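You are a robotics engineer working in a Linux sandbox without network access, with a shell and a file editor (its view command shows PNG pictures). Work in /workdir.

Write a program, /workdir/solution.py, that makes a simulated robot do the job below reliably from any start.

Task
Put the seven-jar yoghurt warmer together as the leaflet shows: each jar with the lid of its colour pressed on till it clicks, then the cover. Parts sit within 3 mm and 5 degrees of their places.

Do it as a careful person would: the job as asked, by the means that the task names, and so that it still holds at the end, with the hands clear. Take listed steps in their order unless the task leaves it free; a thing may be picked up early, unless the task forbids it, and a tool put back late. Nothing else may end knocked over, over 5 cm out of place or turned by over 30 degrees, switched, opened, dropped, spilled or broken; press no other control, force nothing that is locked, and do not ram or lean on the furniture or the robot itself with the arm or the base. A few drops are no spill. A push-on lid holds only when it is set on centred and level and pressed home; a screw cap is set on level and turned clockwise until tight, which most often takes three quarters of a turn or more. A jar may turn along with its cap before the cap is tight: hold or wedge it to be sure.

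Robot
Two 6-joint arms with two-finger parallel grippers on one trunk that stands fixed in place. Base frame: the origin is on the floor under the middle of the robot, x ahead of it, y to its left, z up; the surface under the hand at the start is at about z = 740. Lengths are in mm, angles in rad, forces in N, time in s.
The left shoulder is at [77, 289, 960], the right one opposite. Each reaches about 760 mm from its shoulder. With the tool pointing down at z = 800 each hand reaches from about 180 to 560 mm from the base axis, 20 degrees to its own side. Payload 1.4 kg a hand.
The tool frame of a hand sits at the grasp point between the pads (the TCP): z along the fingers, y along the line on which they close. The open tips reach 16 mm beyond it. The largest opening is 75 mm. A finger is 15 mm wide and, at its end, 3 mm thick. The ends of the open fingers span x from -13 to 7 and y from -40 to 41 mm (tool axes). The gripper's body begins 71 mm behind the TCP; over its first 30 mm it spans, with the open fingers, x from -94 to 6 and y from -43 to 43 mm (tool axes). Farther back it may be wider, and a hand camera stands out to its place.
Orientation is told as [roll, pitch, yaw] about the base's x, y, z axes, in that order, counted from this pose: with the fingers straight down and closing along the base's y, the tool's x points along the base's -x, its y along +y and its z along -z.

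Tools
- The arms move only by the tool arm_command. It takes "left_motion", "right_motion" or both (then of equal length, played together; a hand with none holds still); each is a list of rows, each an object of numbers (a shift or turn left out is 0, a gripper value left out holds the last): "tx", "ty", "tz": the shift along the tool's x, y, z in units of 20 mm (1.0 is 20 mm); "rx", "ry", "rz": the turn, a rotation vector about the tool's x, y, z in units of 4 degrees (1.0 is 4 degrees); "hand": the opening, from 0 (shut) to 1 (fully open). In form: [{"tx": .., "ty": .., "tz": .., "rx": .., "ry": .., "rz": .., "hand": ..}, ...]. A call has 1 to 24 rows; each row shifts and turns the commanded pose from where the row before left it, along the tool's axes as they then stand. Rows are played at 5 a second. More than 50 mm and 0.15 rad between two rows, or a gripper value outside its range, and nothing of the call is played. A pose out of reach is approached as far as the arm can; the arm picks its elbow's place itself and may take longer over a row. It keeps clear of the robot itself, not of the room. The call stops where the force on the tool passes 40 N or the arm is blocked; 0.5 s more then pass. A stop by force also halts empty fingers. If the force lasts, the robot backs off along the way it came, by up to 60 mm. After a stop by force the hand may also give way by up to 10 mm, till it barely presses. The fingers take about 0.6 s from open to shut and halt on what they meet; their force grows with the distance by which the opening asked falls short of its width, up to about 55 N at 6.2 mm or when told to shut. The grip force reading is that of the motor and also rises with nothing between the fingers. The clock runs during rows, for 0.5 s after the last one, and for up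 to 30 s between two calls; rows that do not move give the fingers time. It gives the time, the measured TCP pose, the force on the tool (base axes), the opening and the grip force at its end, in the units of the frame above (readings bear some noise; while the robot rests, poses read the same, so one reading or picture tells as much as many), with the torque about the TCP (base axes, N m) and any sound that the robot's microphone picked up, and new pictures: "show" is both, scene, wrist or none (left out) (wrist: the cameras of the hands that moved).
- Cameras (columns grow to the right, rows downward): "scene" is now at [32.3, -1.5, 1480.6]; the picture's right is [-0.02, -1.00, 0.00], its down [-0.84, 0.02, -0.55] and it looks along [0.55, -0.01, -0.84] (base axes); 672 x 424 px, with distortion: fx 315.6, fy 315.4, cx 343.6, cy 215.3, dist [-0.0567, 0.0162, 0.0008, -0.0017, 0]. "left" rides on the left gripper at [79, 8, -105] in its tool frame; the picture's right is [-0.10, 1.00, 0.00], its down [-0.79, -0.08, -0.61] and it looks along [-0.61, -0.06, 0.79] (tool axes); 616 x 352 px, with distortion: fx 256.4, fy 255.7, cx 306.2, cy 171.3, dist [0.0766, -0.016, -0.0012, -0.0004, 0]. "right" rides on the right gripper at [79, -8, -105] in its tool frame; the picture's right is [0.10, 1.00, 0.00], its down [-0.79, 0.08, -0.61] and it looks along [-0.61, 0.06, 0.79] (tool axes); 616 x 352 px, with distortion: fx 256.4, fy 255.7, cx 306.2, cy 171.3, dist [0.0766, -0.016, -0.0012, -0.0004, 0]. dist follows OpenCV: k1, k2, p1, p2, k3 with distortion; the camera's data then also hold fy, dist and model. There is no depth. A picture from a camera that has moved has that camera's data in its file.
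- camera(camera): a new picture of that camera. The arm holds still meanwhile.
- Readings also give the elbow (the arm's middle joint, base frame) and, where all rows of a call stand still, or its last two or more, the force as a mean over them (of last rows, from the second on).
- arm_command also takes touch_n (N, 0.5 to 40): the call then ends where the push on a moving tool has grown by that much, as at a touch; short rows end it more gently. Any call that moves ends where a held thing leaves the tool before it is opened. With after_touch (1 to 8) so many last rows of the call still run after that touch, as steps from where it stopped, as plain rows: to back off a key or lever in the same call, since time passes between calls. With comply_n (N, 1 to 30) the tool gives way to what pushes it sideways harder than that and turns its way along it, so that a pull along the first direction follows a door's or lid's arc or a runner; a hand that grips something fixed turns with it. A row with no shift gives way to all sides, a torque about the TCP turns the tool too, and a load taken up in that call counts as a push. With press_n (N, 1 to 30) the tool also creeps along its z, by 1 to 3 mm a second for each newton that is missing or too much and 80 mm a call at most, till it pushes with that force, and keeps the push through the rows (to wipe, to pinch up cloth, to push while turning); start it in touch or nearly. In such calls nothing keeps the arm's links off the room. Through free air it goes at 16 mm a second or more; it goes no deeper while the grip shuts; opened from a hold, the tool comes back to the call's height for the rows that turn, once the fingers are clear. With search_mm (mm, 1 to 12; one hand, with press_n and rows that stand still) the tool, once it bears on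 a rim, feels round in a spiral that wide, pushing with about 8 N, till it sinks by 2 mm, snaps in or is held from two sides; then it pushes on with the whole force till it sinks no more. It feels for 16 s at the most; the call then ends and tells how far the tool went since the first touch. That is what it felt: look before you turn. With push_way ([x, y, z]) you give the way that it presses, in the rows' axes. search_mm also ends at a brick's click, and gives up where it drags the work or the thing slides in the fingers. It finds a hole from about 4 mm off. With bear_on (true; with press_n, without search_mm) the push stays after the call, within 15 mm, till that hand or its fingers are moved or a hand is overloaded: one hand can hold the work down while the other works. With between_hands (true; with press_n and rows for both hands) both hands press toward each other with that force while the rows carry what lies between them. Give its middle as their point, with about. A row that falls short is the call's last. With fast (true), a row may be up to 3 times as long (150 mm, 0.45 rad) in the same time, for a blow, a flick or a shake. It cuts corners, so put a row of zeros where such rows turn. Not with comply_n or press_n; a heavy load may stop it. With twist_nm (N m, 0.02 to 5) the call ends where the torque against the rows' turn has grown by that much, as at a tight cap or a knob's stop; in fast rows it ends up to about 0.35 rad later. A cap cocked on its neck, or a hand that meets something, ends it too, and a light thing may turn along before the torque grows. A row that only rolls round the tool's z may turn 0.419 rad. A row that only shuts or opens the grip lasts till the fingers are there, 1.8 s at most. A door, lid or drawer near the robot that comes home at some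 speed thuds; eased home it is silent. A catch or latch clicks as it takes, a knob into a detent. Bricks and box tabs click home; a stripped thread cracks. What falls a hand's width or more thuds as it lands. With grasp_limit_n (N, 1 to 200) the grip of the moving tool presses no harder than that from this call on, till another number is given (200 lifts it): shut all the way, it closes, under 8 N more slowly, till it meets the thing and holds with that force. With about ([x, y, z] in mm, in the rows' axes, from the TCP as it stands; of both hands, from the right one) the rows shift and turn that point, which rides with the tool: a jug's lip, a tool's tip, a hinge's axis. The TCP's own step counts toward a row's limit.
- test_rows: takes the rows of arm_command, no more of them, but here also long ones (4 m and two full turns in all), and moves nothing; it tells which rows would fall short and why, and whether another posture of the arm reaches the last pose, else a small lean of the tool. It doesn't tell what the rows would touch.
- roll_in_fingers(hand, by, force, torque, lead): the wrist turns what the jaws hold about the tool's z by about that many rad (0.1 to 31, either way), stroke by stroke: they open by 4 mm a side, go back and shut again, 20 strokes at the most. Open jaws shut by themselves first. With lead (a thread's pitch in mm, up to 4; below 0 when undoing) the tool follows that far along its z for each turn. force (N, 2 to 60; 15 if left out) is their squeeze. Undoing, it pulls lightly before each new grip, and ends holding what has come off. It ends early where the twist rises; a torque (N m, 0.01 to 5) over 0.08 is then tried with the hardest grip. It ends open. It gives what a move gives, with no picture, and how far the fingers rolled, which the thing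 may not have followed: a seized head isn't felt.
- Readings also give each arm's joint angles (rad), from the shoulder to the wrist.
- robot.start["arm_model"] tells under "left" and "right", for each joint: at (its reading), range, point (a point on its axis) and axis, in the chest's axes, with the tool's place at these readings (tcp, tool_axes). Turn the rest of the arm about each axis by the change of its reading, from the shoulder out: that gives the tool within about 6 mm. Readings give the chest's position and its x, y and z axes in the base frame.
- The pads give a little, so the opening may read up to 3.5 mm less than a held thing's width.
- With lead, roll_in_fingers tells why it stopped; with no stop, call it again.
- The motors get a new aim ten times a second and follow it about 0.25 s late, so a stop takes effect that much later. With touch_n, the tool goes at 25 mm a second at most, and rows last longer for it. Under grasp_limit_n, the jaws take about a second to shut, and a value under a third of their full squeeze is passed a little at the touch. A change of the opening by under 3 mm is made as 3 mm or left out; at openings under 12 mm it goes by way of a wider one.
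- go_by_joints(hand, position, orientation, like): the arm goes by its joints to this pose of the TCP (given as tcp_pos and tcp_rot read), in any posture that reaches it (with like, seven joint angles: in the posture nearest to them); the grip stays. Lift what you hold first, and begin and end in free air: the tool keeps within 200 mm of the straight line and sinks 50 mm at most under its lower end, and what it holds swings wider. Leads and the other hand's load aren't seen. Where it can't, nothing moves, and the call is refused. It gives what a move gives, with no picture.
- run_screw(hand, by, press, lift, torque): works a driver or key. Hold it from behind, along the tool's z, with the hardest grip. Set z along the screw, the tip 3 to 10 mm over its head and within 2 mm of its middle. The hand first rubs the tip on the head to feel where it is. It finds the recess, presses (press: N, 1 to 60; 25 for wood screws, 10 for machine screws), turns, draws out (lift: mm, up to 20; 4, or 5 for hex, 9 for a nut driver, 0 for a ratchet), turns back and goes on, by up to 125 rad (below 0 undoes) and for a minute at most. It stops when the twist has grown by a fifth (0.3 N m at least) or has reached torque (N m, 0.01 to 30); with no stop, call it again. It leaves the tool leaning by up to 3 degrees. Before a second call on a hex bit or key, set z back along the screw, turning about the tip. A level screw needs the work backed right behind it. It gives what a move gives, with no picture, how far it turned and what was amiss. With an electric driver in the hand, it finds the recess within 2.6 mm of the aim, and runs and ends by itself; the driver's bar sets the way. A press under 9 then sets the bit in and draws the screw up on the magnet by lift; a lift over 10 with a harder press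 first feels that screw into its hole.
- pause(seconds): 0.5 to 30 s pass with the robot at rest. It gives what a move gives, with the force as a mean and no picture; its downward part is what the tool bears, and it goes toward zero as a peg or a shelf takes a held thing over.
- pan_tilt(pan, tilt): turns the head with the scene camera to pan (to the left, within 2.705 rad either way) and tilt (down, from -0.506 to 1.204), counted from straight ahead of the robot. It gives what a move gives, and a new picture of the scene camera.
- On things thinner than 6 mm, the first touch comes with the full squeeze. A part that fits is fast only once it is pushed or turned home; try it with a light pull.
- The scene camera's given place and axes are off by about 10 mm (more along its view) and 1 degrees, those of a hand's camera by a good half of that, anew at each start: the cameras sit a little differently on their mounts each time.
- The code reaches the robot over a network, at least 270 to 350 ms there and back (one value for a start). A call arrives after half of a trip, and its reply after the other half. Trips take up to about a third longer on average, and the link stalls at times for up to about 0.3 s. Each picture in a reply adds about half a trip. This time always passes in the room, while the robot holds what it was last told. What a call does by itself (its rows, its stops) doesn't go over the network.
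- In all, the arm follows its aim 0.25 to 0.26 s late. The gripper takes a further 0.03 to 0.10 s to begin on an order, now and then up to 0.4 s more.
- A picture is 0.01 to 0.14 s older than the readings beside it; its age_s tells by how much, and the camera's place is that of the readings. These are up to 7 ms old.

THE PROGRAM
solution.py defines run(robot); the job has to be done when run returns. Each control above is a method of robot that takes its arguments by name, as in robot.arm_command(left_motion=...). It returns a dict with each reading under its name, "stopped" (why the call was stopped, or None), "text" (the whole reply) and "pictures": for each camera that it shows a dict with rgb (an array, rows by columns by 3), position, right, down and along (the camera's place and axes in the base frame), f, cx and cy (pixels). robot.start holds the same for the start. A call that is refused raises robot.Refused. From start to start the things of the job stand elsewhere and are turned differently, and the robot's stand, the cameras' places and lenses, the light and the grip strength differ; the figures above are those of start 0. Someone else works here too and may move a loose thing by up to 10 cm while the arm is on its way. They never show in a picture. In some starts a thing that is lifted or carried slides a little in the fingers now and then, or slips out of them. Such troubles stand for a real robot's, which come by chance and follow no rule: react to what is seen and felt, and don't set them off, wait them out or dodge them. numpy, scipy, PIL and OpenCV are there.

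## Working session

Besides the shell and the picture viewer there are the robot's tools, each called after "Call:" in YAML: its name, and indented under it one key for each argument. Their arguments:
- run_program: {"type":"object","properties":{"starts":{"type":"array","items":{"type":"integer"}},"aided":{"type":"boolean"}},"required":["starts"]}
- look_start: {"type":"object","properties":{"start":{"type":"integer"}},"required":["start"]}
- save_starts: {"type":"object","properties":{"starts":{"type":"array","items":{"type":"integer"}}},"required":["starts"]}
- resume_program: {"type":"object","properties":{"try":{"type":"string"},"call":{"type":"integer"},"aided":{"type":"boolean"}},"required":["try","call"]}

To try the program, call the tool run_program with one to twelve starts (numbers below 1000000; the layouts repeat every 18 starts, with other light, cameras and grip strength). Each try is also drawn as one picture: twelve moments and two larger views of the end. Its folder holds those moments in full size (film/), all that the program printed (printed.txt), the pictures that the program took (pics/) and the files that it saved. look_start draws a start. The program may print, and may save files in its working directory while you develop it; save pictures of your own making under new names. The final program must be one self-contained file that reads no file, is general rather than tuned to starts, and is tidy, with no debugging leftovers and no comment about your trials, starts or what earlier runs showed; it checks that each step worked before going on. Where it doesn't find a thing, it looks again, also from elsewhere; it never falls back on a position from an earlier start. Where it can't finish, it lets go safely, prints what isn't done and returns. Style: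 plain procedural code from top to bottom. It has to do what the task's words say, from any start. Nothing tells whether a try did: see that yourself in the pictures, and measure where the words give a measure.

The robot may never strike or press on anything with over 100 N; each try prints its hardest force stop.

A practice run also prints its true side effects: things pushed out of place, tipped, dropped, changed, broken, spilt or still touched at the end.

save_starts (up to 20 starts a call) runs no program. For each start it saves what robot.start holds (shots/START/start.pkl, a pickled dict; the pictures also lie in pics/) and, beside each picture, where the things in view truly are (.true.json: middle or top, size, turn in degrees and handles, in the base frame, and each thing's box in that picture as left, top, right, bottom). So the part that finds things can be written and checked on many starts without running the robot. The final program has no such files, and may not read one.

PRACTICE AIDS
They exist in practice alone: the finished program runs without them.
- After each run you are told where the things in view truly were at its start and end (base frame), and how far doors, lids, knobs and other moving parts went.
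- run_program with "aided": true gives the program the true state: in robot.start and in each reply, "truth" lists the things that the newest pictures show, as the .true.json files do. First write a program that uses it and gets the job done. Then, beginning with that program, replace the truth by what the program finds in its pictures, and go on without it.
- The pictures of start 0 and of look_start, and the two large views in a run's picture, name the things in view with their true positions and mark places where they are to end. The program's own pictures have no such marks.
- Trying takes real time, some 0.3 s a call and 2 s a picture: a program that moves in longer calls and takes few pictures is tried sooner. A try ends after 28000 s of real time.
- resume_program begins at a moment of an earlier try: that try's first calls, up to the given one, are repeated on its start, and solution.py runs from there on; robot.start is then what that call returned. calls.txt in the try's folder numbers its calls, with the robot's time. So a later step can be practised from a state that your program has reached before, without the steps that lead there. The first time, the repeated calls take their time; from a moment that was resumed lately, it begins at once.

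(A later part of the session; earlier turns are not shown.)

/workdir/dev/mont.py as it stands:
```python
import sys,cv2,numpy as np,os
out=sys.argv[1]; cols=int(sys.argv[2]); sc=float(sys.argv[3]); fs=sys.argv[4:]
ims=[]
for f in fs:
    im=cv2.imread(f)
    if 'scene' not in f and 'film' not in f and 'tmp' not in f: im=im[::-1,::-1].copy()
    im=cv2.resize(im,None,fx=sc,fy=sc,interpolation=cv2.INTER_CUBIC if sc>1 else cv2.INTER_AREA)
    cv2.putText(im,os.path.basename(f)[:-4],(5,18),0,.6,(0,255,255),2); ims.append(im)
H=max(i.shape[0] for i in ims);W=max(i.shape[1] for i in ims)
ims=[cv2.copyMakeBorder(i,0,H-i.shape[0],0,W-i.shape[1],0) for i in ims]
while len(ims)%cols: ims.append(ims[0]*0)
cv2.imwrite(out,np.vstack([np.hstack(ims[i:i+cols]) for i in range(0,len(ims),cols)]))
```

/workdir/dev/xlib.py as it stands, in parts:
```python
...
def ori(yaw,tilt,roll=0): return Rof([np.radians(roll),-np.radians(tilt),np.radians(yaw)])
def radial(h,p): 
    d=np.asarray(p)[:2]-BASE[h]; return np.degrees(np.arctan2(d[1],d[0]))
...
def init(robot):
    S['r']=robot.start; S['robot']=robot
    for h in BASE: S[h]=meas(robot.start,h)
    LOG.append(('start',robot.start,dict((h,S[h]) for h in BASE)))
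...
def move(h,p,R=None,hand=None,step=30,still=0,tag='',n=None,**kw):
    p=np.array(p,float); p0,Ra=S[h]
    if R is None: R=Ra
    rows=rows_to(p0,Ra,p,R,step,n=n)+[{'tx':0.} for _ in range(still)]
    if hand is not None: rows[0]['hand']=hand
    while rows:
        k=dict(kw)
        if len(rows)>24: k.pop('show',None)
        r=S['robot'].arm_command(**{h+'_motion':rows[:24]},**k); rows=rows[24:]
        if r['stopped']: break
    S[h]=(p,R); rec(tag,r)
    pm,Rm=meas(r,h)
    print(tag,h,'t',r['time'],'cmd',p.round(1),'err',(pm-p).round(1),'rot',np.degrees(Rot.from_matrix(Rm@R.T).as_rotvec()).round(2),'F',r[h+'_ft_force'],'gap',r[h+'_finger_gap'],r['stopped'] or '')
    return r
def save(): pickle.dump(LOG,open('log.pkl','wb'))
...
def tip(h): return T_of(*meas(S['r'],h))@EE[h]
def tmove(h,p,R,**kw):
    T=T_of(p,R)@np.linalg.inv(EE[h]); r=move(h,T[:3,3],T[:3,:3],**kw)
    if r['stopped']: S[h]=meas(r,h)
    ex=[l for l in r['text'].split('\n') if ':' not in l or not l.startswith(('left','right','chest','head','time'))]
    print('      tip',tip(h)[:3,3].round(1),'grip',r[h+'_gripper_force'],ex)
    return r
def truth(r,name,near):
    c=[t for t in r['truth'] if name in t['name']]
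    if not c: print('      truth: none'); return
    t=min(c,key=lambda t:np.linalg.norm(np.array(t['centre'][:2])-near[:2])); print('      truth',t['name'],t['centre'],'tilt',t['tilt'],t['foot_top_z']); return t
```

Call:
run_program:
  starts: [0]
  aided: true

```text
start 0: the program ran to its end; ended at 59 s after 31 calls; force stops 0; side effects: none; picture: runs/005_start0/film.png
truly, at the start (base frame, mm): jar warmer middle [513.0, -122.0, 769.0], turned -104.0 degrees; white banded jar middle [425.0, -343.0, 784.0], turned -90.0 degrees; red banded jar middle [425.0, -421.0, 784.0], turned -90.0 degrees; green banded jar middle [520.0, -343.0, 784.0], turned -90.0 degrees; red banded jar middle [425.0, -499.0, 784.0], turned -90.0 degrees; green banded jar middle [520.0, -421.0, 784.0], turned -90.0 degrees; red banded jar middle [615.0, -343.0, 784.0], turned -90.0 degrees; green banded jar middle [615.0, -421.0, 784.0], turned -90.0 degrees; warmer cover middle [512.0, 327.0, 797.0], turned -93.0 degrees; white snap lid middle [520.0, -499.0, 756.0], turned -90.0 degrees; red snap lid middle [425.0, -577.0, 756.0], turned -90.0 degrees; green snap lid middle [520.0, -577.0, 756.0], turned -90.0 degrees; red snap lid middle [411.0, 478.0, 756.0], turned -93.0 degrees; green snap lid middle [615.0, -577.0, 756.0], turned -90.0 degrees; red snap lid middle [615.0, -499.0, 756.0], turned -90.0 degrees; green snap lid middle [627.0, 467.0, 756.0], turned -93.0 degrees
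truly, at the end (base frame, mm): jar warmer middle [513.0, -122.0, 769.0], turned -104.0 degrees; white banded jar middle [515.0, -123.0, 806.0], turned -61.0 degrees; red banded jar middle [425.0, -421.0, 784.0], turned -90.0 degrees; green banded jar middle [520.0, -343.0, 784.0], turned -90.0 degrees; red banded jar middle [425.0, -499.0, 784.0], turned -90.0 degrees; green banded jar middle [520.0, -421.0, 784.0], turned -90.0 degrees; red banded jar middle [615.0, -343.0, 784.0], turned -90.0 degrees; green banded jar middle [615.0, -421.0, 784.0], turned -90.0 degrees; warmer cover middle [512.0, 327.0, 797.0], turned -93.0 degrees; white snap lid middle [520.0, -499.0, 756.0], turned -90.0 degrees; red snap lid middle [425.0, -577.0, 756.0], turned -90.0 degrees; green snap lid middle [520.0, -577.0, 756.0], turned -90.0 degrees; red snap lid middle [411.0, 478.0, 756.0], turned -93.0 degrees; green snap lid middle [615.0, -577.0, 756.0], turned -90.0 degrees; red snap lid middle [615.0, -499.0, 756.0], turned -90.0 degrees; green snap lid middle [627.0, 467.0, 756.0], turned -93.0 degrees
 828.0] tilt 1 [793.0, 863.0]
in right t 43.6 cmd [ 508.9 -123.7  816.3] err [-0.4  0.3 26. ] rot [-0.02  0.15  0.  ] F [-1.8, 0.2, 0.3] gap 52.8 stopped in row 4 (right hand): the force on the tool changed by as much as was asked; the commanded pose now lies on the row's line, as far along as the tool got
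      tip [ 510.6 -122.2  831. ] grip 54.3 ["stopped in row 4 (right hand): the force on the tool changed by as much as was asked; the commanded pose now lies on the row's line, as far along as the tool got"]
      truth white banded jar [509.0, -123.0, 825.0] tilt 2 [790.0, 860.0]
      truth jar warmer [513.0, -122.0, 769.0] tilt 0 [740.0, 798.0]
out right t 44.9 cmd [ 508.5 -123.4  851.3] err [-0.4 -0.9 -2.6] rot [-0.06  0.01 -0.05] F [0.1, -0.1, -1.0] gap 52.8 
      tip [ 510.2 -123.1  837.4] grip 54.6 []
above(0, 0) right t 45.9 cmd [ 512.9 -123.7  849.3] err [-0.3 -0.7  0.6] rot [ 0.01 -0.15 -0.17] F [0.2, 0.4, -0.3] gap 52.8 
      tip [ 514.7 -123.2  838.6] grip 55.1 []
      truth white banded jar [512.0, -122.0, 832.0] tilt 2 [797.0, 867.0]
in right t 48.9 cmd [ 512.9 -123.7  816.3] err [1.7 1.8 8.2] rot [ 0.08 -0.88 -0.01] F [2.5, 1.2, 2.2] gap 52.8 stopped in row 9 (right hand): the force on the tool changed by as much as was asked; the commanded pose now lies on the row's line, as far along as the tool got
      tip [ 516.9 -120.7  813.3] grip 54.8 ["stopped in row 9 (right hand): the force on the tool changed by as much as was asked; the commanded pose now lies on the row's line, as far along as the tool got"]
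      truth white banded jar [515.0, -122.0, 807.0] tilt 1 [772.0, 841.0]
      truth jar warmer [513.0, -122.0, 769.0] tilt 0 [740.0, 798.0]
open right t 50.7 cmd [ 514.8 -121.9  824.5] err [-1.4 -2.  -1. ] rot [-0.02  0.28 -0.2 ] F [-0.8, -0.2, -0.1] gap 62.8 
      tip [ 515.5 -122.7  812.2] grip 0.0 []
      truth white banded jar [515.0, -123.0, 806.0] tilt 0 [772.0, 840.0]
away right t 52.3 cmd [ 514.8 -121.9  894.5] err [ 0.  -2.1 -3.3] rot [-0.05  0.58 -0.15] F [-0.7, -0.6, -1.0] gap 62.8 
      tip [ 516.8 -122.8  879.9] grip 0.0 []
      truth white banded jar [515.0, -123.0, 806.0] tilt 0 [772.0, 840.0]
pre right t 56.5 cmd [ 517.6 -575.5  891.2] err [-1.1  0.2  0.1] rot [0.18 0.53 0.19] F [-3.6, 2.3, -1.2] gap 74.8 
      tip [ 518.8 -576.7  880.1] grip 0.0 []
pre right t 58.6 cmd [ 422.2 -577.   891.2] err [-1.7 -2.1 -0.5] rot [-0.07  0.54 -0.59] F [0.9, -0.4, -0.1] gap 74.8 
      tip [ 423.2 -579.1  879.5] grip 0.0 []
```

```bash
cd /workdir; rm -f tmp/a.png; sed -E 's/stopped in row ([0-9]+).*/STOP\1/; s/ rot \[[^]]*\]//; s/truth //' runs/005_start0/printed.txt | grep -v warmer | tr -s ' ' | awk '/^ /{printf "%s",$0;next}{printf "\n%s",$0}' | cut -c1-230 | head -26; P=runs/005_start0/pics; F=($(ls $P/*right.png | grep -v /000_)); python3 dev/mont.py tmp/a.png 3 1 ${F[0]} ${F[1]} ${F[3]} ${F[5]} ${F[6]} ${F[7]}
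```

```text
L left t 2.3 cmd [ 250. 330. 1000.] err [ 1.1 0.7 -0.3] F [0.4, -0.1, 0.2] gap 75.0 
pre right t 4.5 cmd [ 362.6 -343.1 911.3] err [-0.7 0.5 0.4] F [1.6, 0.1, 0.0] gap 75.0  tip [ 364.3 -342.4 900.4] grip 0.1 []
pre right t 6.1 cmd [ 422.6 -343.1 846.3] err [-4. -0.1 -1.9] F [-1.5, 0.1, 0.7] gap 75.0  tip [ 421. -343. 833.1] grip 0.1 []
down right t 7.8 cmd [ 422.6 -343.1 801.3] err [-0.5 0.4 0.1] F [-0.5, 0.6, 1.7] gap 75.0  tip [ 424.5 -342.5 790.1] grip 0.0 []
grip right t 10.0 cmd [ 422.6 -343.1 801.3] err [-0.7 -0.2 -0.5] F [-0.1, -0.4, 3.1] gap 52.8  tip [ 424.3 -343.2 789.5] grip 54.6 [] white banded jar [425.0, -343.0, 784.0] tilt 0 [750.0, 818.0]
lift right t 11.7 cmd [ 422.6 -343.1 886.3] err [-0.4 1.5 -2.8] F [-0.5, -0.9, -2.0] gap 52.8  tip [ 424.5 -341.5 872.2] grip 54.6 [] white banded jar [424.0, -343.0, 866.0] tilt 1 [831.0, 900.0]
over right t 14.2 cmd [ 512.9 -123.7 886.3] err [-0.9 -0.7 -1.4] F [-3.3, -1.5, -1.4] gap 52.8  tip [ 514.1 -123.2 873.6] grip 55.4 [] white banded jar [512.0, -122.0, 867.0] tilt 0 [833.0, 901.0]
above(0, 0) right t 15.8 cmd [ 512.9 -123.7 849.3] err [-2. -1.5 -0.6] F [1.9, 1.4, 0.5] gap 52.8  tip [ 512.9 -124. 837.4] grip 55.1 [] white banded jar [511.0, -123.0, 830.0] tilt 1 [796.0, 865.0]
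in right t 18.8 cmd [ 512.9 -123.7 816.3] err [0.1 0.6 7.5] F [-2.0, -0.6, -0.7] gap 52.8 STOP9 tip [ 515.1 -121.9 812.5] grip 54.4 ["STOP9 white banded jar [514.0, -123.0, 806.0] tilt 0 [772.0, 840.0]
out right t 20.2 cmd [ 513. -123.1 851.3] err [-1.4 -0.1 -2.1] F [-2.7, -0.1, -0.4] gap 52.8  tip [ 513.6 -122. 837.9] grip 55.8 []
above(0, 2.5) right t 21.3 cmd [ 512.9 -121.2 849.3] err [-2.1 -0.3 -1.2] F [-0.3, 0.3, -0.3] gap 52.8  tip [ 512.8 -120.3 836.8] grip 55.0 [] white banded jar [512.0, -121.0, 830.0] tilt 1 [796.0, 865.0]
in right t 24.2 cmd [ 512.9 -121.2 816.3] err [ 0.5 -0.5 8.1] F [1.8, 0.1, 1.4] gap 52.8 STOP9 tip [ 515.6 -120.5 813.1] grip 55.1 ["STOP9 white banded jar [515.0, -122.0, 806.0] tilt 1 [772.0, 841.0]
out right t 25.4 cmd [ 513.5 -121.8 851.3] err [-2.1 -0.7 -3.8] F [2.2, 0.7, -2.2] gap 52.8  tip [ 513.4 -121.3 836.2] grip 54.8 []
above(0, 4) right t 26.6 cmd [ 512.9 -119.7 849.3] err [-2.5 -1.7 -2.8] F [0.8, 0.4, -1.4] gap 52.8  tip [ 512.4 -120.2 835.2] grip 54.7 [] white banded jar [511.0, -122.0, 828.0] tilt 1 [794.0, 863.0]
in right t 29.4 cmd [ 512.9 -119.7 816.3] err [-0.1 -1.7 7.7] F [-1.2, -0.4, 1.5] gap 52.8 STOP9 tip [ 514.9 -120.3 812.7] grip 54.7 ["STOP9 white banded jar [514.0, -122.0, 806.0] tilt 1 [772.0, 841.0]
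out right t 30.6 cmd [ 512.8 -121.5 851.3] err [ 0.1 1.2 -2.8] F [-1.1, -0.9, -2.1] gap 52.8  tip [ 514.9 -119.1 837.2] grip 54.5 []
above(0, -4) right t 31.6 cmd [ 512.9 -127.7 849.3] err [-1.6 1.6 -2.5] F [1.5, 1.0, -0.4] gap 52.8  tip [ 513.2 -124.8 835.5] grip 55.7 [] white banded jar [511.0, -124.0, 828.0] tilt 1 [794.0, 863.0]
in right t 34.5 cmd [ 512.9 -127.7 816.3] err [0.7 2.1 8.1] F [-1.1, -0.5, 0.4] gap 52.8 STOP9 tip [ 515.7 -124.2 813.1] grip 55.0 ["STOP9 white banded jar [514.0, -123.0, 807.0] tilt 0 [773.0, 841.0]
out right t 35.7 cmd [ 513.6 -125.4 851.3] err [-2.9 0.5 -5.2] F [-1.2, 0.6, -1.7] gap 52.8  tip [ 512.6 -123.7 834.8] grip 55.2 []
above(4, 0) right t 36.8 cmd [ 516.9 -123.7 849.3] err [-2.1 0.7 -2.9] F [-4.2, -1.2, -0.2] gap 52.8  tip [ 516.8 -121.8 835.1] grip 55.2 [] white banded jar [515.0, -123.0, 828.0] tilt 1 [794.0, 863.0]
in right t 39.6 cmd [ 516.9 -123.7 816.3] err [-2.2 0.5 7.9] F [-2.1, -1.6, 0.9] gap 52.8 STOP9 tip [ 516.7 -122. 812.9] grip 55.1 ["STOP9 white banded jar [515.0, -123.0, 806.0] tilt 1 [772.0, 841.0]
out right t 40.8 cmd [ 514.6 -123.2 851.3] err [-1.8 -0.5 -4. ] F [-3.1, -1.0, -1.9] gap 52.8  tip [ 514.8 -122.5 836. ] grip 55.4 []
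above(-4, 0) right t 41.8 cmd [ 508.9 -123.7 849.3] err [-1.5 -0.1 -2.4] F [1.8, -0.3, -0.8] gap 52.8  tip [ 509.4 -122.7 835.6] grip 55.0 [] white banded jar [508.0, -124.0, 828.0] tilt 1 [793.0, 863.0]
in right t 43.6 cmd [ 508.9 -123.7 816.3] err [-0.4 0.3 26. ] F [-1.8, 0.2, 0.3] gap 52.8 STOP4 tip [ 510.6 -122.2 831. ] grip 54.3 ["STOP4 white banded jar [509.0, -123.0, 825.0] tilt 2 [790.0, 860.0]
out right t 44.9 cmd [ 508.5 -123.4 851.3] err [-0.4 -0.9 -2.6] F [0.1, -0.1, -1.0] gap 52.8  tip [ 510.2 -123.1 837.4] grip 54.6 []
```

View /workdir/tmp/a.png

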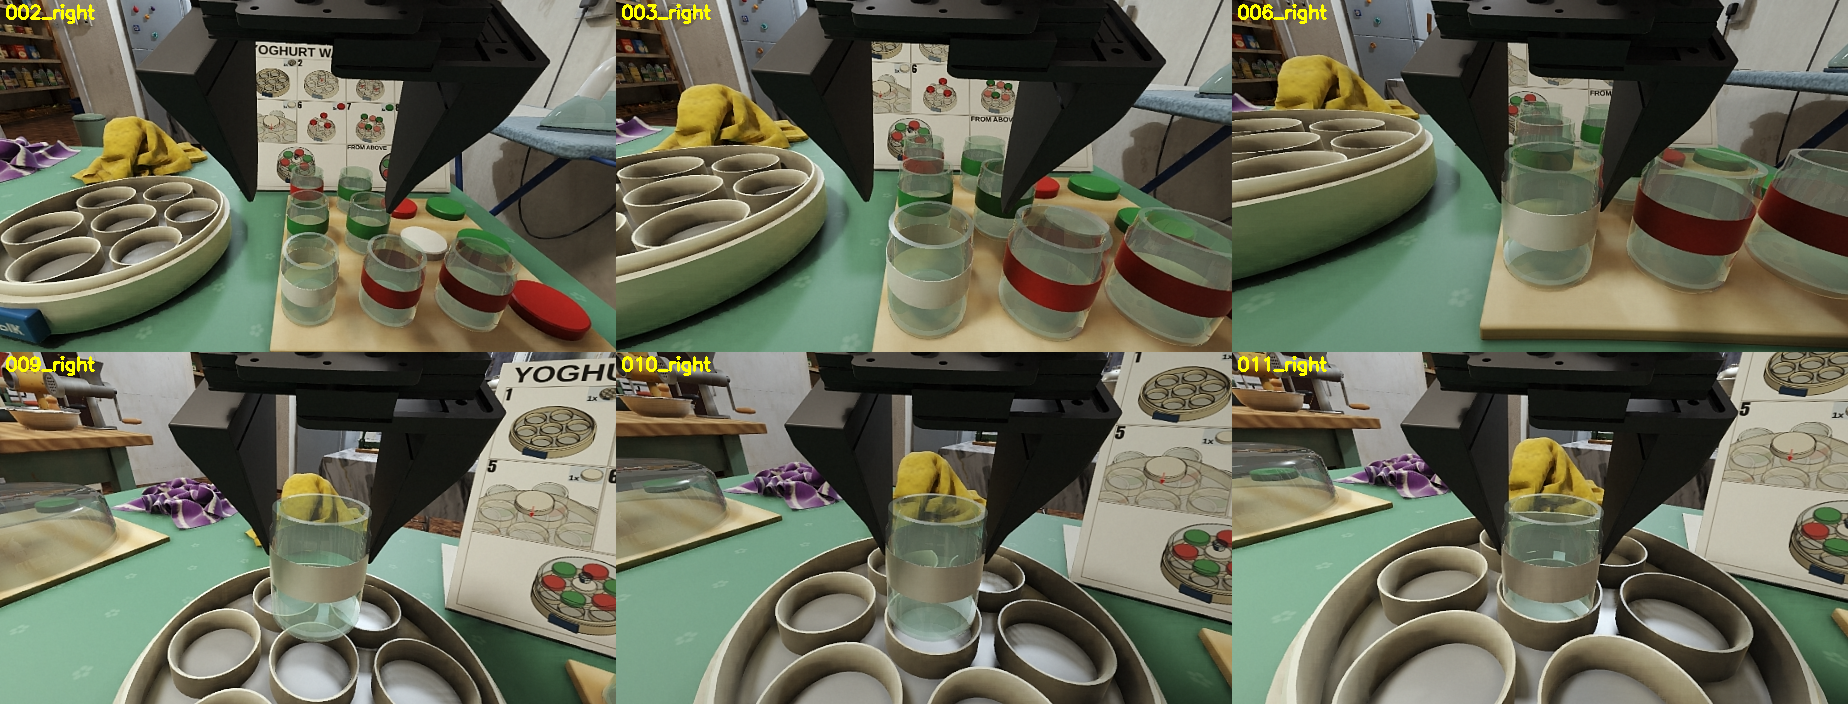

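```bash
cd /workdir; python3 - <<'E'
s=open('dev/xlib.py').read()
s=s.replace("""    print(tag,h,'t',r['time'],'cmd',p.round(1),'err',(pm-p).round(1),'rot',np.degrees(Rot.from_matrix(Rm@R.T).as_rotvec()).round(2),'F',r[h+'_ft_force'],'gap',r[h+'_finger_gap'],r['stopped'] or '')""",
"""    print('\\n'+tag,r['time'],'err',(pm-p).round(1),'rot',np.degrees(Rot.from_matrix(Rm@R.T).as_rotvec()).round(1),'F',r[h+'_ft_force'],'gap',r[h+'_finger_gap'],'STOP' if r['stopped'] else '',end=' ')""")
s=s.replace("""print('      tip',tip(h)[:3,3].round(1),'grip',r[h+'_gripper_force'],ex)""","""print('tip',tip(h)[:3,3].round(1),[e for e in ex if 'changed by as much' not in e] or '',end=' ')""")
s=s.replace("""print('      truth',t['name'],t['centre'],'tilt',t['tilt'],t['foot_top_z'])""","""print('|',t['name'][-3:],[int(v) for v in t['centre']],'tilt',t['tilt'],[int(v) for v in t['foot_top_z']],end=' ')""")
open('dev/xlib.py','w').write(s)
E
cat > dev/e4.py <<'E'
def run(robot):
    init(robot); h='right'; up=np.array([0,0,1.])
    C=np.array([515,-122.5]); well=lambda k: C+72*np.array([np.cos(np.radians(-14+60*k)),np.sin(np.radians(-14+60*k))])
    try:
        move('left',[250,330,1000],ori(0,0),tag='L')
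        for J,W in [((425,-343),C),((425,-421),well(0)),((425,-499),well(2)),((615,-343),well(4)),((520,-343),well(1)),((520,-421),well(5)),((615,-421),well(3))]:
            J=np.array([*J,790.]); R=ori(radial(h,J),28)
            tmove(h,J+up*100-[30,0,0],R,tag='pre',hand=1,show='wrist')
            tmove(h,J+up*45,R,tag='pre',show='wrist')
            tmove(h,J,R,tag='down',step=15)
            r=tmove(h,J,R,tag='grip',hand=0,still=2)
            r=tmove(h,J+up*100,R,tag='lift',show='wrist')
            W=np.array([*W,812.]); R=ori(radial(h,W),28)
            r=tmove(h,W+up*78,R,tag='over',show='wrist')
            P=W.copy()
            for k in range(4):
                r=tmove(h,P+up*30,R,tag=f'above',show='wrist'); t=truth(r,'banded',W)
                if np.linalg.norm(W[:2]-t['centre'][:2])<1.6: break
                P[:2]+=W[:2]-t['centre'][:2]
            r=tmove(h,P-up*5,R,tag='in',step=4,touch_n=8,show='wrist'); truth(r,'banded',W)
            P=tip(h)[:3,3]
            r=tmove(h,P,R,tag='open',hand=62/75,still=2)
            r=tmove(h,P+up*75,R,tag='away',show='wrist'); truth(r,'banded',W)
        tmove(h,[440,-160,900],ori(20,0),tag='look',hand=1,show='both')
        tmove(h,[470,-140,880],ori(20,10),tag='look',show='wrist')
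        tmove(h,[430,-470,880],ori(-20,20),tag='look',show='both')
    finally:
        save()
E
cat dev/xlib.py dev/e4.py > solution.py
```

```text
(no output)
```

Call:
run_program:
  starts: [0]
  aided: true

```text
start 0: the program ran to its end; ended at 173 s after 86 calls; force stops 1, the hardest at 40 N; side effects: none; picture: runs/006_start0/film.png
truly, at the start (base frame, mm): jar warmer middle [513.0, -122.0, 769.0], turned -104.0 degrees; white banded jar middle [425.0, -343.0, 784.0], turned -90.0 degrees; red banded jar middle [425.0, -421.0, 784.0], turned -90.0 degrees; green banded jar middle [520.0, -343.0, 784.0], turned -90.0 degrees; red banded jar middle [425.0, -499.0, 784.0], turned -90.0 degrees; green banded jar middle [520.0, -421.0, 784.0], turned -90.0 degrees; red banded jar middle [615.0, -343.0, 784.0], turned -90.0 degrees; green banded jar middle [615.0, -421.0, 784.0], turned -90.0 degrees; warmer cover middle [512.0, 327.0, 797.0], turned -93.0 degrees; white snap lid middle [520.0, -499.0, 756.0], turned -90.0 degrees; red snap lid middle [425.0, -577.0, 756.0], turned -90.0 degrees; green snap lid middle [520.0, -577.0, 756.0], turned -90.0 degrees; red snap lid middle [411.0, 478.0, 756.0], turned -93.0 degrees; green snap lid middle [615.0, -577.0, 756.0], turned -90.0 degrees; red snap lid middle [615.0, -499.0, 756.0], turned -90.0 degrees; green snap lid middle [627.0, 467.0, 756.0], turned -93.0 degrees
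truly, at the end (base frame, mm): jar warmer middle [513.0, -122.0, 769.0], turned -104.0 degrees; white banded jar middle [515.0, -124.0, 806.0], turned -63.0 degrees; red banded jar middle [586.0, -140.0, 806.0], turned -55.0 degrees; green banded jar middle [565.0, -72.0, 806.0], turned -60.0 degrees; red banded jar middle [495.0, -53.0, 806.0], turned -32.0 degrees; green banded jar middle [529.0, -345.0, 784.0], turned -89.0 degrees; red banded jar middle [466.0, -174.0, 806.0], turned -68.0 degrees; green banded jar middle [631.0, -403.0, 784.0], turned -94.0 degrees; warmer cover middle [512.0, 327.0, 797.0], turned -93.0 degrees; white snap lid middle [523.0, -500.0, 756.0], turned -90.0 degrees; red snap lid middle [428.0, -577.0, 756.0], turned -90.0 degrees; green snap lid middle [523.0, -578.0, 756.0], turned -90.0 degrees; red snap lid middle [411.0, 478.0, 756.0], turned -93.0 degrees; green snap lid middle [618.0, -578.0, 756.0], turned -90.0 degrees; red snap lid middle [618.0, -500.0, 756.0], turned -90.0 degrees; green snap lid middle [627.0, 467.0, 756.0], turned -93.0 degrees
 614.2 -420.1  816.3]  
down 143.4 err [-1.9  2.2  6.1] rot [0.4 0.3 0.6] F [-10.2, 1.7, 36.3] gap 27.5  tip [ 613.1 -418.7  796.1]  
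grip 144.8 err [19.8  7.4  1.3] rot [ 1.4 -5.1  1. ] F [-4.5, 0.4, 1.2] gap 0.0 STOP tip [ 635.8 -413.3  791.6] ['stops so far: 1, the hardest at 40 N', 'stopped in row 1 (right hand): the force on the tool passed its limit at 40 N (the readings are from after the stop); the commanded pose is now the measured one'] 
lift 146.4 err [-1.8  0.3 -3.7] rot [-0.1  0.7 -0.2] F [-6.4, 1.4, -1.2] gap 0.0  tip [ 613.1 -420.8  886.3] ['stops so far: 1, the hardest at 40 N'] 
over 149.8 err [-1.4 -0.6 -2. ] rot [-0.3  0.9  0.1] F [2.3, 1.6, 0.0] gap 0.0  tip [ 443.6 -105.7  888. ] ['stops so far: 1, the hardest at 40 N'] 
above 151.2 err [-2.4 -0.4  0.5] rot [-0.2  1.   0.2] F [-0.6, 0.3, 1.6] gap 0.0  tip [ 442.6 -105.5  842.5] ['stops so far: 1, the hardest at 40 N'] | jar [466, -174, 806] tilt 0 [772, 840] 
above 152.8 err [-3.4  0.2 -1.8] rot [-0.1  0.8  0.2] F [-0.9, -0.9, -0.4] gap 0.0  tip [420.7 -36.  840.2] ['stops so far: 1, the hardest at 40 N'] | jar [466, -174, 806] tilt 0 [772, 840] 
above 154.4 err [-1.8 -0.5 -2.5] rot [-0.2  0.9  0.2] F [-2.9, -2.7, -0.2] gap 0.0  tip [401.4  32.2 839.5] ['stops so far: 1, the hardest at 40 N'] | jar [466, -174, 806] tilt 0 [772, 840] 
above 156.0 err [-0.7 -0.3 -1.9] rot [-0.2  0.9  0.2] F [-2.5, -4.3, -0.4] gap 0.0  tip [381.7 101.4 840.1] ['stops so far: 1, the hardest at 40 N'] | jar [466, -174, 806] tilt 0 [772, 840] 
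in 161.2 err [-0.8  0.  -2.9] rot [-0.2  1.   0.2] F [-1.3, -2.6, 0.4] gap 0.0  tip [360.7 170.6 804.1] ['stops so far: 1, the hardest at 40 N'] | jar [466, -174, 806] tilt 0 [772, 840] 
open 162.8 err [-1.5  0.1 -3. ] rot [-0.3  1.1  0.1] F [-1.0, -2.3, 0.4] gap 61.8  tip [359.  170.7 801.1] ['stops so far: 1, the hardest at 40 N'] 
away 164.3 err [-1.1 -1.4 -3.6] rot [-0.5  1.2  0. ] F [-0.3, -0.1, -0.1] gap 61.8  tip [359.3 169.1 875.5] ['stops so far: 1, the hardest at 40 N'] | jar [466, -174, 806] tilt 0 [772, 840] 
look 167.7 err [-2.3 -0.8 -2.2] rot [-0.3  0.8 -0.2] F [-5.9, -1.9, -0.3] gap 74.8  tip [ 437.5 -160.9  897.9] ['stops so far: 1, the hardest at 40 N'] 
look 169.3 err [-2.5 -1.1 -3.8] rot [-0.3  1.2 -0. ] F [1.2, -0.5, -0.4] gap 74.8  tip [ 467.3 -141.1  876.3] ['stops so far: 1, the hardest at 40 N'] 
look 172.7 err [-1.8 -1.3 -0.6] rot [-0.4  0.9 -0.4] F [-3.3, 0.6, -0.9] gap 74.8  tip [ 428.  -471.4  879.4] ['stops so far: 1, the hardest at 40 N']
```

```bash
cd /workdir; rm -f tmp/a.png; sed -E 's/ rot \[[^]]*\]//' runs/006_start0/printed.txt | tr -s ' ' | cut -c1-150 | awk '$2>95 && $2<146'; grep -n "" runs/006_start0/calls.txt | sed -n '54,66p' | cut -c1-110; P=runs/006_start0/pics; ls $P/*right.png | xargs -n1 basename | tr '\n' ' ' | sed 's/_right.png//g'
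```

```text
grip 96.3 err [0.5 0.4 1.5] F [0.1, 0.0, 1.8] gap 52.8 tip [ 520.6 -342.6 791.5] 
lift 97.9 err [ 0.9 0.8 -4.2] F [0.4, 0.0, -1.8] gap 52.8 tip [ 520.9 -342.1 885.8] 
over 100.9 err [-0.9 -1.1 -0.6] F [-4.1, -1.3, -2.0] gap 52.8 tip [564.2 -71.8 889.4] 
above 102.5 err [-0.3 0.2 0.9] F [-0.1, -0.6, -0.3] gap 52.8 tip [564.8 -70.5 842.9] | jar [562, -71, 834] tilt 1 [799, 868] 
above 103.7 err [ 0. 0.6 -0.9] F [-4.8, -1.6, -0.8] gap 52.8 tip [568.1 -69.9 841.1] | jar [565, -69, 832] tilt 1 [798, 867] 
above 104.9 err [ 1. 0.3 -1. ] F [4.3, 1.3, -0.3] gap 52.8 tip [569.1 -71.9 841. ] | jar [566, -71, 831] tilt 1 [797, 866] 
in 107.8 err [0.5 0.3 7.9] F [3.0, 1.6, 3.2] gap 52.8 STOP tip [568.6 -71.9 814.9] | jar [566, -71, 806] tilt 0 [772, 840] 
open 109.4 err [1.6 0.3 0.8] F [-1.3, -2.1, 0.3] gap 61.8 tip [570.2 -71.5 815.7] 
away 110.9 err [ 0.7 -2.3 -2.8] F [-0.2, -0.2, -1.3] gap 61.8 tip [569.2 -74.2 887.1] | jar [565, -72, 806] tilt 0 [772, 840] 
pre 114.3 err [ 2.4 -1.4 0. ] F [-2.6, 1.1, -0.5] gap 74.8 tip [ 492.5 -422.4 890. ] 
pre 115.9 err [ 2.3 -1.7 -0.2] F [-0.9, -0.2, 1.2] gap 74.8 tip [ 522.3 -422.7 834.8] 
down 117.5 err [ 3.3 -1.4 0.5] F [1.6, -1.8, 0.3] gap 74.8 tip [ 523.3 -422.4 790.5] 
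grip 119.3 err [ 3. -1.8 0.3] F [0.4, -0.1, 0.5] gap 0.0 tip [ 523.1 -422.8 790.3] 
lift 121.0 err [ 0.4 -0.8 -2.3] F [-0.5, 0.1, -1.1] gap 0.0 tip [ 520.4 -421.8 887.7] 
over 123.7 err [-0.3 -0.1 1.8] F [-1.9, -0.2, -0.7] gap 0.0 tip [ 534.7 -191.8 891.9] 
above 125.1 err [2.2 0.2 2.1] F [-1.3, 0.4, 1.4] gap 0.0 tip [ 537.2 -191.5 844.1] | jar [515, -124, 806] tilt 0 [772, 840] 
above 126.7 err [ 2.9 -0.4 0.7] F [-1.7, -0.3, -0.3] gap 0.0 tip [ 557.7 -259.8 842.7] | jar [515, -124, 806] tilt 0 [772, 840] 
above 128.3 err [ 4. -1.3 0.2] F [-3.7, 1.0, 0.4] gap 0.0 tip [ 578.7 -328.4 842.2] | jar [515, -124, 806] tilt 0 [772, 840] 
above 129.9 err [2.7 0.9 2.3] F [-2.5, 0.6, -0.3] gap 0.0 tip [ 597.2 -393.9 844.3] | jar [515, -124, 806] tilt 0 [772, 840] 
in 134.9 err [3. 1.1 1.1] F [-3.4, 1.5, -0.3] gap 0.0 tip [ 617.4 -461.5 808.1] | jar [515, -124, 806] tilt 0 [772, 840] 
open 136.7 err [3. 2.9 3. ] F [4.1, -0.9, 3.7] gap 27.0 tip [ 620.4 -458.5 811.1] 
away 138.2 err [ 3. 1.8 -17.9] F [0.9, -0.4, 0.4] gap 27.0 tip [ 620.4 -459.6 865.2] | jar [515, -124, 806] tilt 0 [772, 840] 
pre 140.1 err [ 0. 0.6 -21.9] F [5.5, -0.2, -0.8] gap 27.2 tip [ 585. -420.4 868.1] 
pre 141.7 err [ -0.8 0.9 -18.7] F [-4.8, 1.2, -1.6] gap 27.2 tip [ 614.2 -420.1 816.3] 
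down 143.4 err [-1.9 2.2 6.1] F [-10.2, 1.7, 36.3] gap 27.5 tip [ 613.1 -418.7 796.1] 
grip 144.8 err [19.8 7.4 1.3] F [-4.5, 0.4, 1.2] gap 0.0 STOP tip [ 635.8 -413.3 791.6] ['stops so far: 1, the hardest at 40 N', 'stopped in row 1 (ri
54:54 104.9 s arm_command
55:55 107.8 s arm_command
56:56 109.4 s arm_command
57:57 110.9 s arm_command
58:58 114.3 s arm_command
59:59 115.9 s arm_command
60:60 117.5 s arm_command
61:61 119.3 s arm_command
62:62 121.0 s arm_command
63:63 123.7 s arm_command
64:64 125.1 s arm_command
65:65 126.7 s arm_command
66:66 128.3 s arm_command
000 002 003 007 009 010 011 013 015 017 018 022 023 025 026 027 030 031 033 036 038 039 041 042 045 046 047 051 052 054 055 056 059 060 062 066 067 068 070 071 072 075 076 077 081 082 084 085 086 087 088 091 092 093 097 098 099 101 102 103 104 107 108 109 110 
```

```bash
cd /workdir; rm -f tmp/a.png; P=runs/006_start0/pics; python3 dev/mont.py tmp/a.png 3 1 $P/062_right.png $P/075_right.png $P/076_right.png $P/108_right.png $P/109_right.png $P/110_right.png; python3 - <<'E'
import pickle
L=pickle.load(open('/workdir/runs/006_start0/log.pkl','rb'))
for i,(t,r,c) in enumerate(L):
    if r.get('truth') and 85<r['time']<140: print(i,t,r['time'],[(x['centre'],x['tilt']) for x in r['truth'] if x['name']=='green banded jar'])
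E
```

```text
43 in 85.7 [([520.0, -343.0, 784.0], 0), ([520.0, -421.0, 784.0], 0), ([615.0, -421.0, 784.0], 0)]
44 open 87.3 [([520.0, -343.0, 784.0], 0), ([520.0, -421.0, 784.0], 0), ([615.0, -421.0, 784.0], 0)]
45 away 88.7 [([520.0, -343.0, 784.0], 0), ([520.0, -421.0, 784.0], 0), ([615.0, -421.0, 784.0], 0)]
46 pre 90.9 [([520.0, -343.0, 784.0], 0), ([520.0, -421.0, 784.0], 0), ([615.0, -421.0, 784.0], 0)]
47 pre 92.5 [([520.0, -343.0, 784.0], 0), ([520.0, -421.0, 784.0], 0), ([615.0, -421.0, 784.0], 0)]
48 down 94.1 [([520.0, -343.0, 784.0], 0), ([520.0, -421.0, 784.0], 0), ([615.0, -421.0, 784.0], 0)]
49 grip 96.3 [([520.0, -344.0, 784.0], 0), ([520.0, -421.0, 784.0], 0), ([615.0, -421.0, 784.0], 0)]
50 lift 97.9 [([519.0, -344.0, 877.0], 1), ([520.0, -421.0, 784.0], 0), ([615.0, -421.0, 784.0], 0)]
51 over 100.9 [([561.0, -71.0, 881.0], 1), ([520.0, -421.0, 784.0], 0), ([615.0, -421.0, 784.0], 0)]
52 above 102.5 [([562.0, -71.0, 834.0], 1), ([520.0, -421.0, 784.0], 0), ([615.0, -421.0, 784.0], 0)]
53 above 103.7 [([565.0, -69.0, 832.0], 1), ([520.0, -421.0, 784.0], 0), ([615.0, -421.0, 784.0], 0)]
54 above 104.9 [([566.0, -71.0, 831.0], 1), ([520.0, -421.0, 784.0], 0), ([615.0, -421.0, 784.0], 0)]
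55 in 107.8 [([566.0, -71.0, 806.0], 0), ([520.0, -421.0, 784.0], 0), ([615.0, -421.0, 784.0], 0)]
56 open 109.4 [([565.0, -72.0, 806.0], 0), ([520.0, -421.0, 784.0], 0), ([615.0, -421.0, 784.0], 0)]
57 away 110.9 [([565.0, -72.0, 806.0], 0), ([520.0, -421.0, 784.0], 0), ([615.0, -421.0, 784.0], 0)]
58 pre 114.3 [([565.0, -72.0, 806.0], 0), ([520.0, -421.0, 784.0], 0), ([615.0, -421.0, 784.0], 0)]
59 pre 115.9 [([565.0, -72.0, 806.0], 0), ([525.0, -363.0, 784.0], 0), ([615.0, -421.0, 784.0], 0)]
60 down 117.5 [([565.0, -72.0, 806.0], 0), ([526.0, -344.0, 784.0], 0), ([615.0, -421.0, 784.0], 0)]
61 grip 119.3 [([565.0, -72.0, 806.0], 0), ([526.0, -344.0, 784.0], 0), ([615.0, -421.0, 784.0], 0)]
62 lift 121.0 [([565.0, -72.0, 806.0], 0), ([526.0, -344.0, 784.0], 0), ([615.0, -421.0, 784.0], 0)]
63 over 123.7 [([565.0, -72.0, 806.0], 0), ([526.0, -344.0, 784.0], 0), ([615.0, -421.0, 784.0], 0)]
64 above 125.1 [([565.0, -72.0, 806.0], 0), ([526.0, -344.0, 784.0], 0), ([615.0, -421.0, 784.0], 0)]
65 above 126.7 [([565.0, -72.0, 806.0], 0), ([526.0, -344.0, 784.0], 0), ([615.0, -421.0, 784.0], 0)]
66 above 128.3 [([565.0, -72.0, 806.0], 0), ([526.0, -344.0, 784.0], 0), ([615.0, -421.0, 784.0], 0)]
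67 above 129.9 [([565.0, -72.0, 806.0], 0), ([526.0, -344.0, 784.0], 0), ([615.0, -421.0, 784.0], 0)]
68 in 134.9 [([565.0, -72.0, 806.0], 0), ([526.0, -344.0, 784.0], 0), ([613.0, -435.0, 790.0], 19)]
69 open 136.7 [([565.0, -72.0, 806.0], 0), ([526.0, -344.0, 784.0], 0), ([619.0, -446.0, 791.0], 23)]
70 away 138.2 [([565.0, -72.0, 806.0], 0), ([526.0, -344.0, 784.0], 0), ([620.0, -447.0, 845.0], 22)]
```

View /workdir/tmp/a.png

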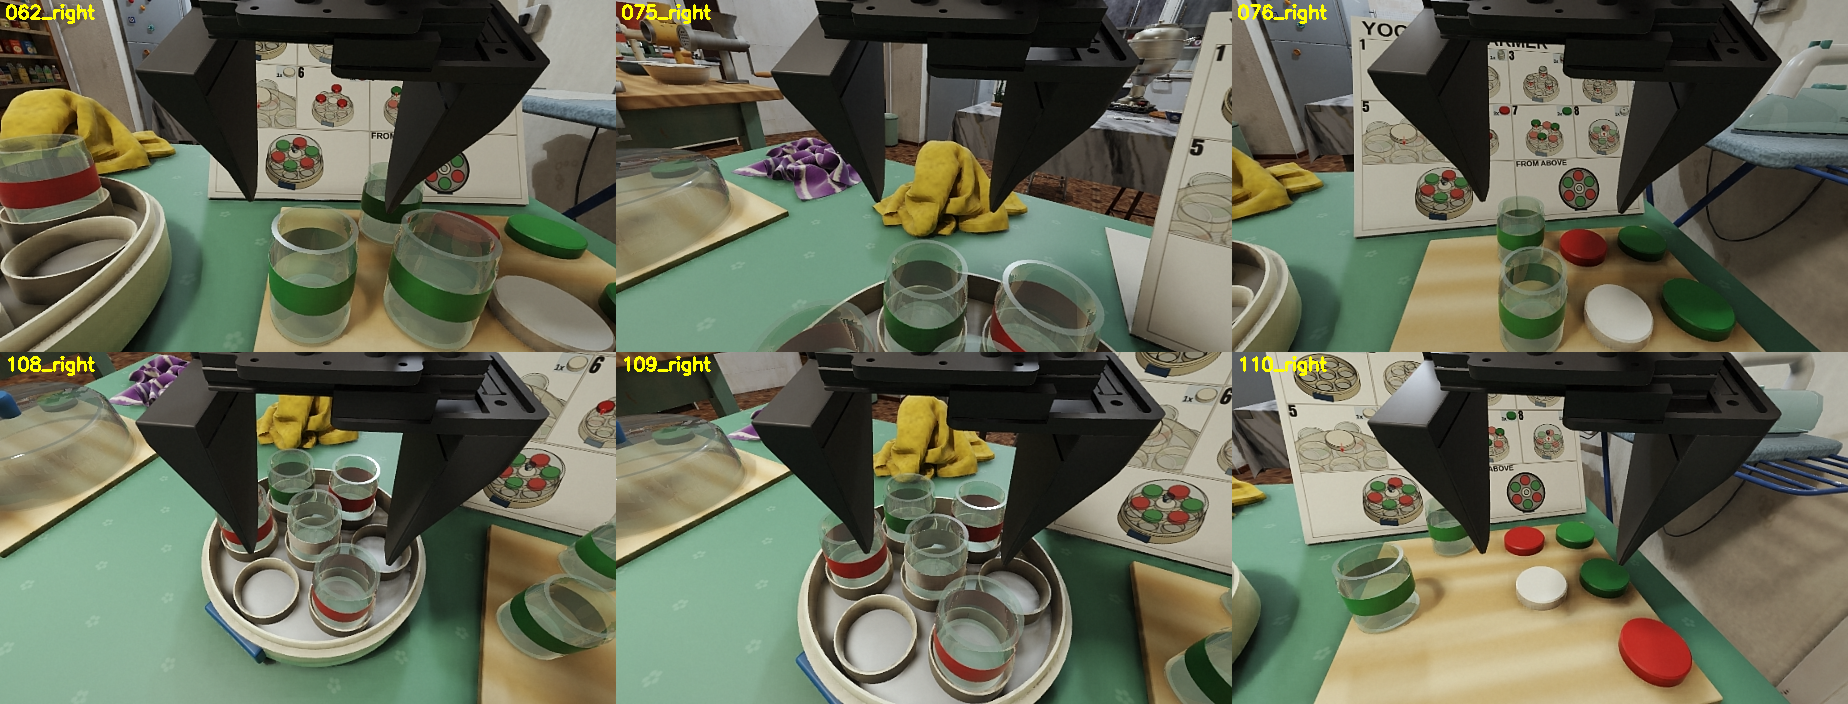

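```bash
cd /workdir; cat > dev/e5.py <<'E'
def run(robot):
    init(robot); h='right'; up=np.array([0,0,1.])
    try:
        J=np.array([425,-577,754.3]); R=ori(radial(h,J),30)
        tmove(h,[470,-300,900],ori(0,30),tag='via',hand=1)
        tmove(h,[*J[:2],880],R,tag='pre')
        tmove(h,J+up*60-[20,-15,0],R,tag='pre',show='wrist')
        tmove(h,J+up*25,R,tag='pre',show='wrist')
        r=tmove(h,J,R,tag='down',step=8,show='wrist'); truth(r,'red snap',J)
        r=tmove(h,J,R,tag='grip',hand=0,still=2,show='wrist'); truth(r,'red snap',J)
        r=tmove(h,J+up*130,R,tag='lift',show='wrist'); truth(r,'red snap',J)
        W=np.array([586,-140,833.]); R=ori(radial(h,W),30)
        r=tmove(h,W+up*50,R,tag='over',show='wrist'); truth(r,'red snap',W)
        for off in [(0,0),(3,0),(6,0),(-3,0),(-6,0),(0,4),(0,7),(0,-4),(0,-7)]:
            P=W+[*off,0]
            r=tmove(h,P+up*18,R,tag=f'above{off}',show='wrist'); truth(r,'red snap',W)
            r=tmove(h,P-up*6,R,tag='in',step=3,touch_n=4,show='wrist'); truth(r,'red snap',W); truth(r,'red banded',W)
            r=tmove(h,tip(h)[:3,3]+up*20,R,tag='out',show='wrist'); truth(r,'red banded',W)
    finally:
        save()
E
cat dev/xlib.py dev/e5.py > solution.py
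```

```text
(no output)
```

Call:
resume_program:
  try: "runs/006_start0"
  call: 57
  aided: true

```text
start 0: the program ran to its end; ended at 175 s after 35 calls; force stops 0; side effects: none; picture: runs/007_start0/film.png
truly, at the start (base frame, mm): jar warmer middle [513.0, -122.0, 769.0], turned -104.0 degrees; white banded jar middle [425.0, -343.0, 784.0], turned -90.0 degrees; red banded jar middle [425.0, -421.0, 784.0], turned -90.0 degrees; green banded jar middle [520.0, -343.0, 784.0], turned -90.0 degrees; red banded jar middle [425.0, -499.0, 784.0], turned -90.0 degrees; green banded jar middle [520.0, -421.0, 784.0], turned -90.0 degrees; red banded jar middle [615.0, -343.0, 784.0], turned -90.0 degrees; green banded jar middle [615.0, -421.0, 784.0], turned -90.0 degrees; warmer cover middle [512.0, 327.0, 797.0], turned -93.0 degrees; white snap lid middle [520.0, -499.0, 756.0], turned -90.0 degrees; red snap lid middle [425.0, -577.0, 756.0], turned -90.0 degrees; green snap lid middle [520.0, -577.0, 756.0], turned -90.0 degrees; red snap lid middle [411.0, 478.0, 756.0], turned -93.0 degrees; green snap lid middle [615.0, -577.0, 756.0], turned -90.0 degrees; red snap lid middle [615.0, -499.0, 756.0], turned -90.0 degrees; green snap lid middle [627.0, 467.0, 756.0], turned -93.0 degrees
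truly, at the end (base frame, mm): jar warmer middle [513.0, -122.0, 769.0], turned -104.0 degrees; white banded jar middle [515.0, -124.0, 806.0], turned -63.0 degrees; red banded jar middle [586.0, -140.0, 806.0], turned -55.0 degrees; green banded jar middle [565.0, -72.0, 806.0], turned -60.0 degrees; red banded jar middle [495.0, -53.0, 806.0], turned -32.0 degrees; green banded jar middle [520.0, -421.0, 784.0], turned -90.0 degrees; red banded jar middle [466.0, -174.0, 806.0], turned -68.0 degrees; green banded jar middle [615.0, -421.0, 784.0], turned -90.0 degrees; warmer cover middle [512.0, 327.0, 797.0], turned -93.0 degrees; white snap lid middle [520.0, -499.0, 756.0], turned -90.0 degrees; red snap lid middle [411.0, 478.0, 756.0], turned -93.0 degrees; green snap lid middle [615.0, -577.0, 756.0], turned -90.0 degrees; red snap lid middle [615.0, -499.0, 756.0], turned -90.0 degrees; green snap lid middle [627.0, 467.0, 756.0], turned -93.0 degrees; yellow t-shirt middle [798.0, 14.0, 772.0], its own corners (two of the hem, then the upper outer ends) [[719.0, 10.0, 741.0], [791.0, 18.0, 741.0], [847.0, -84.0, 741.0], [743.0, 91.0, 741.0]], the middle of its top edge [882.0, -9.0, 745.0], 21% lying open; jar board middle [520.0, -460.0, 745.0], turned -90.0 degrees
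772, 840] 
above(-6, 0) 151.2 err [-0.4 -0.2  2.3] rot [-0.2 -0.2  0.2] F [2.9, 1.6, 0.1] gap 0.0  tip [ 579.6 -140.3  853.3]  | lid [615, -499, 756] tilt 0 [750, 763] 
in 153.8 err [-0.  -0.6  3.6] rot [-0.1 -0.4  0.2] F [0.8, 0.1, 0.3] gap 0.0  tip [ 580.  -140.6  830.6]  | lid [615, -499, 756] tilt 0 [750, 763] | jar [586, -140, 806] tilt 0 [772, 840] 
out 155.0 err [0.5 0.5 1.6] rot [-0.1 -0.3  0.2] F [0.3, 0.4, -1.7] gap 0.0  tip [ 580.6 -140.1  852.2]  | jar [586, -140, 806] tilt 0 [772, 840] 
above(0, 4) 156.2 err [ 0.6 -0.2  3.5] rot [-0.  -0.6  0.4] F [-2.5, -0.8, -0.8] gap 0.0  tip [ 586.7 -136.2  854.5]  | lid [615, -499, 756] tilt 0 [750, 763] 
in 158.1 err [-0.6 -0.5 19. ] rot [-0.1 -0.3  0.3] F [0.0, -0.7, -0.6] gap 0.0 STOP tip [ 585.4 -136.5  846. ]  | lid [615, -499, 756] tilt 0 [750, 763] | jar [586, -140, 806] tilt 0 [772, 840] 
out 159.5 err [ 0.4 -0.3 -0.7] rot [-0.2  0.2  0.3] F [-3.7, -0.8, -1.3] gap 0.0  tip [ 585.8 -136.9  865.3]  | jar [586, -140, 806] tilt 0 [772, 840] 
above(0, 7) 160.8 err [ 1.  -1.1  3. ] rot [ 0.2 -0.1 -0.2] F [2.0, 0.4, 0.5] gap 0.0  tip [ 587.  -134.1  854. ]  | lid [615, -499, 756] tilt 0 [750, 763] 
in 163.4 err [-0.1 -0.2  3.2] rot [0.1 0.  0. ] F [0.4, 0.1, 1.0] gap 0.0  tip [ 585.9 -133.2  830.2]  | lid [615, -499, 756] tilt 0 [750, 763] | jar [586, -140, 806] tilt 0 [772, 840] 
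out 164.6 err [ 0.3 -0.1 -0.4] rot [0.1 0.2 0.1] F [-1.5, 0.1, -1.2] gap 0.0  tip [ 586.1 -133.3  849.8]  | jar [586, -140, 806] tilt 0 [772, 840] 
above(0, -4) 165.8 err [-0.2  0.8  0. ] rot [ 0.   0.3 -0.3] F [2.2, 1.2, -0.1] gap 0.0  tip [ 585.7 -143.2  851. ]  | lid [615, -499, 756] tilt 0 [750, 763] 
in 168.4 err [-0.9 -0.2  3.2] rot [ 0.1  0.1 -0.2] F [0.2, 0.7, 1.4] gap 0.0  tip [ 585.1 -144.2  830.2]  | lid [615, -499, 756] tilt 0 [750, 763] | jar [586, -140, 806] tilt 0 [772, 840] 
out 169.6 err [-0.5 -0.6 -0.5] rot [ 0.   0.2 -0.2] F [1.0, 0.4, -0.5] gap 0.0  tip [ 584.5 -144.8  849.7]  | jar [586, -140, 806] tilt 0 [772, 840] 
above(0, -7) 170.8 err [-0.2 -0.5  0.5] rot [ 0.1  0.1 -0.2] F [5.0, 1.4, -0.6] gap 0.0  tip [ 585.8 -147.5  851.5]  | lid [615, -499, 756] tilt 0 [750, 763] 
in 173.5 err [-0.5 -0.3  2.6] rot [ 0.1  0.1 -0.2] F [-1.1, 0.0, 0.4] gap 0.0  tip [ 585.5 -147.3  829.6]  | lid [615, -499, 756] tilt 0 [750, 763] | jar [586, -140, 806] tilt 0 [772, 840] 
out 174.7 err [-0.8 -0.9 -0.7] rot [ 0.   0.2 -0.2] F [-3.3, -1.2, 0.0] gap 0.0  tip [ 584.6 -148.2  848.9]  | jar [586, -140, 806] tilt 0 [772, 840]
```

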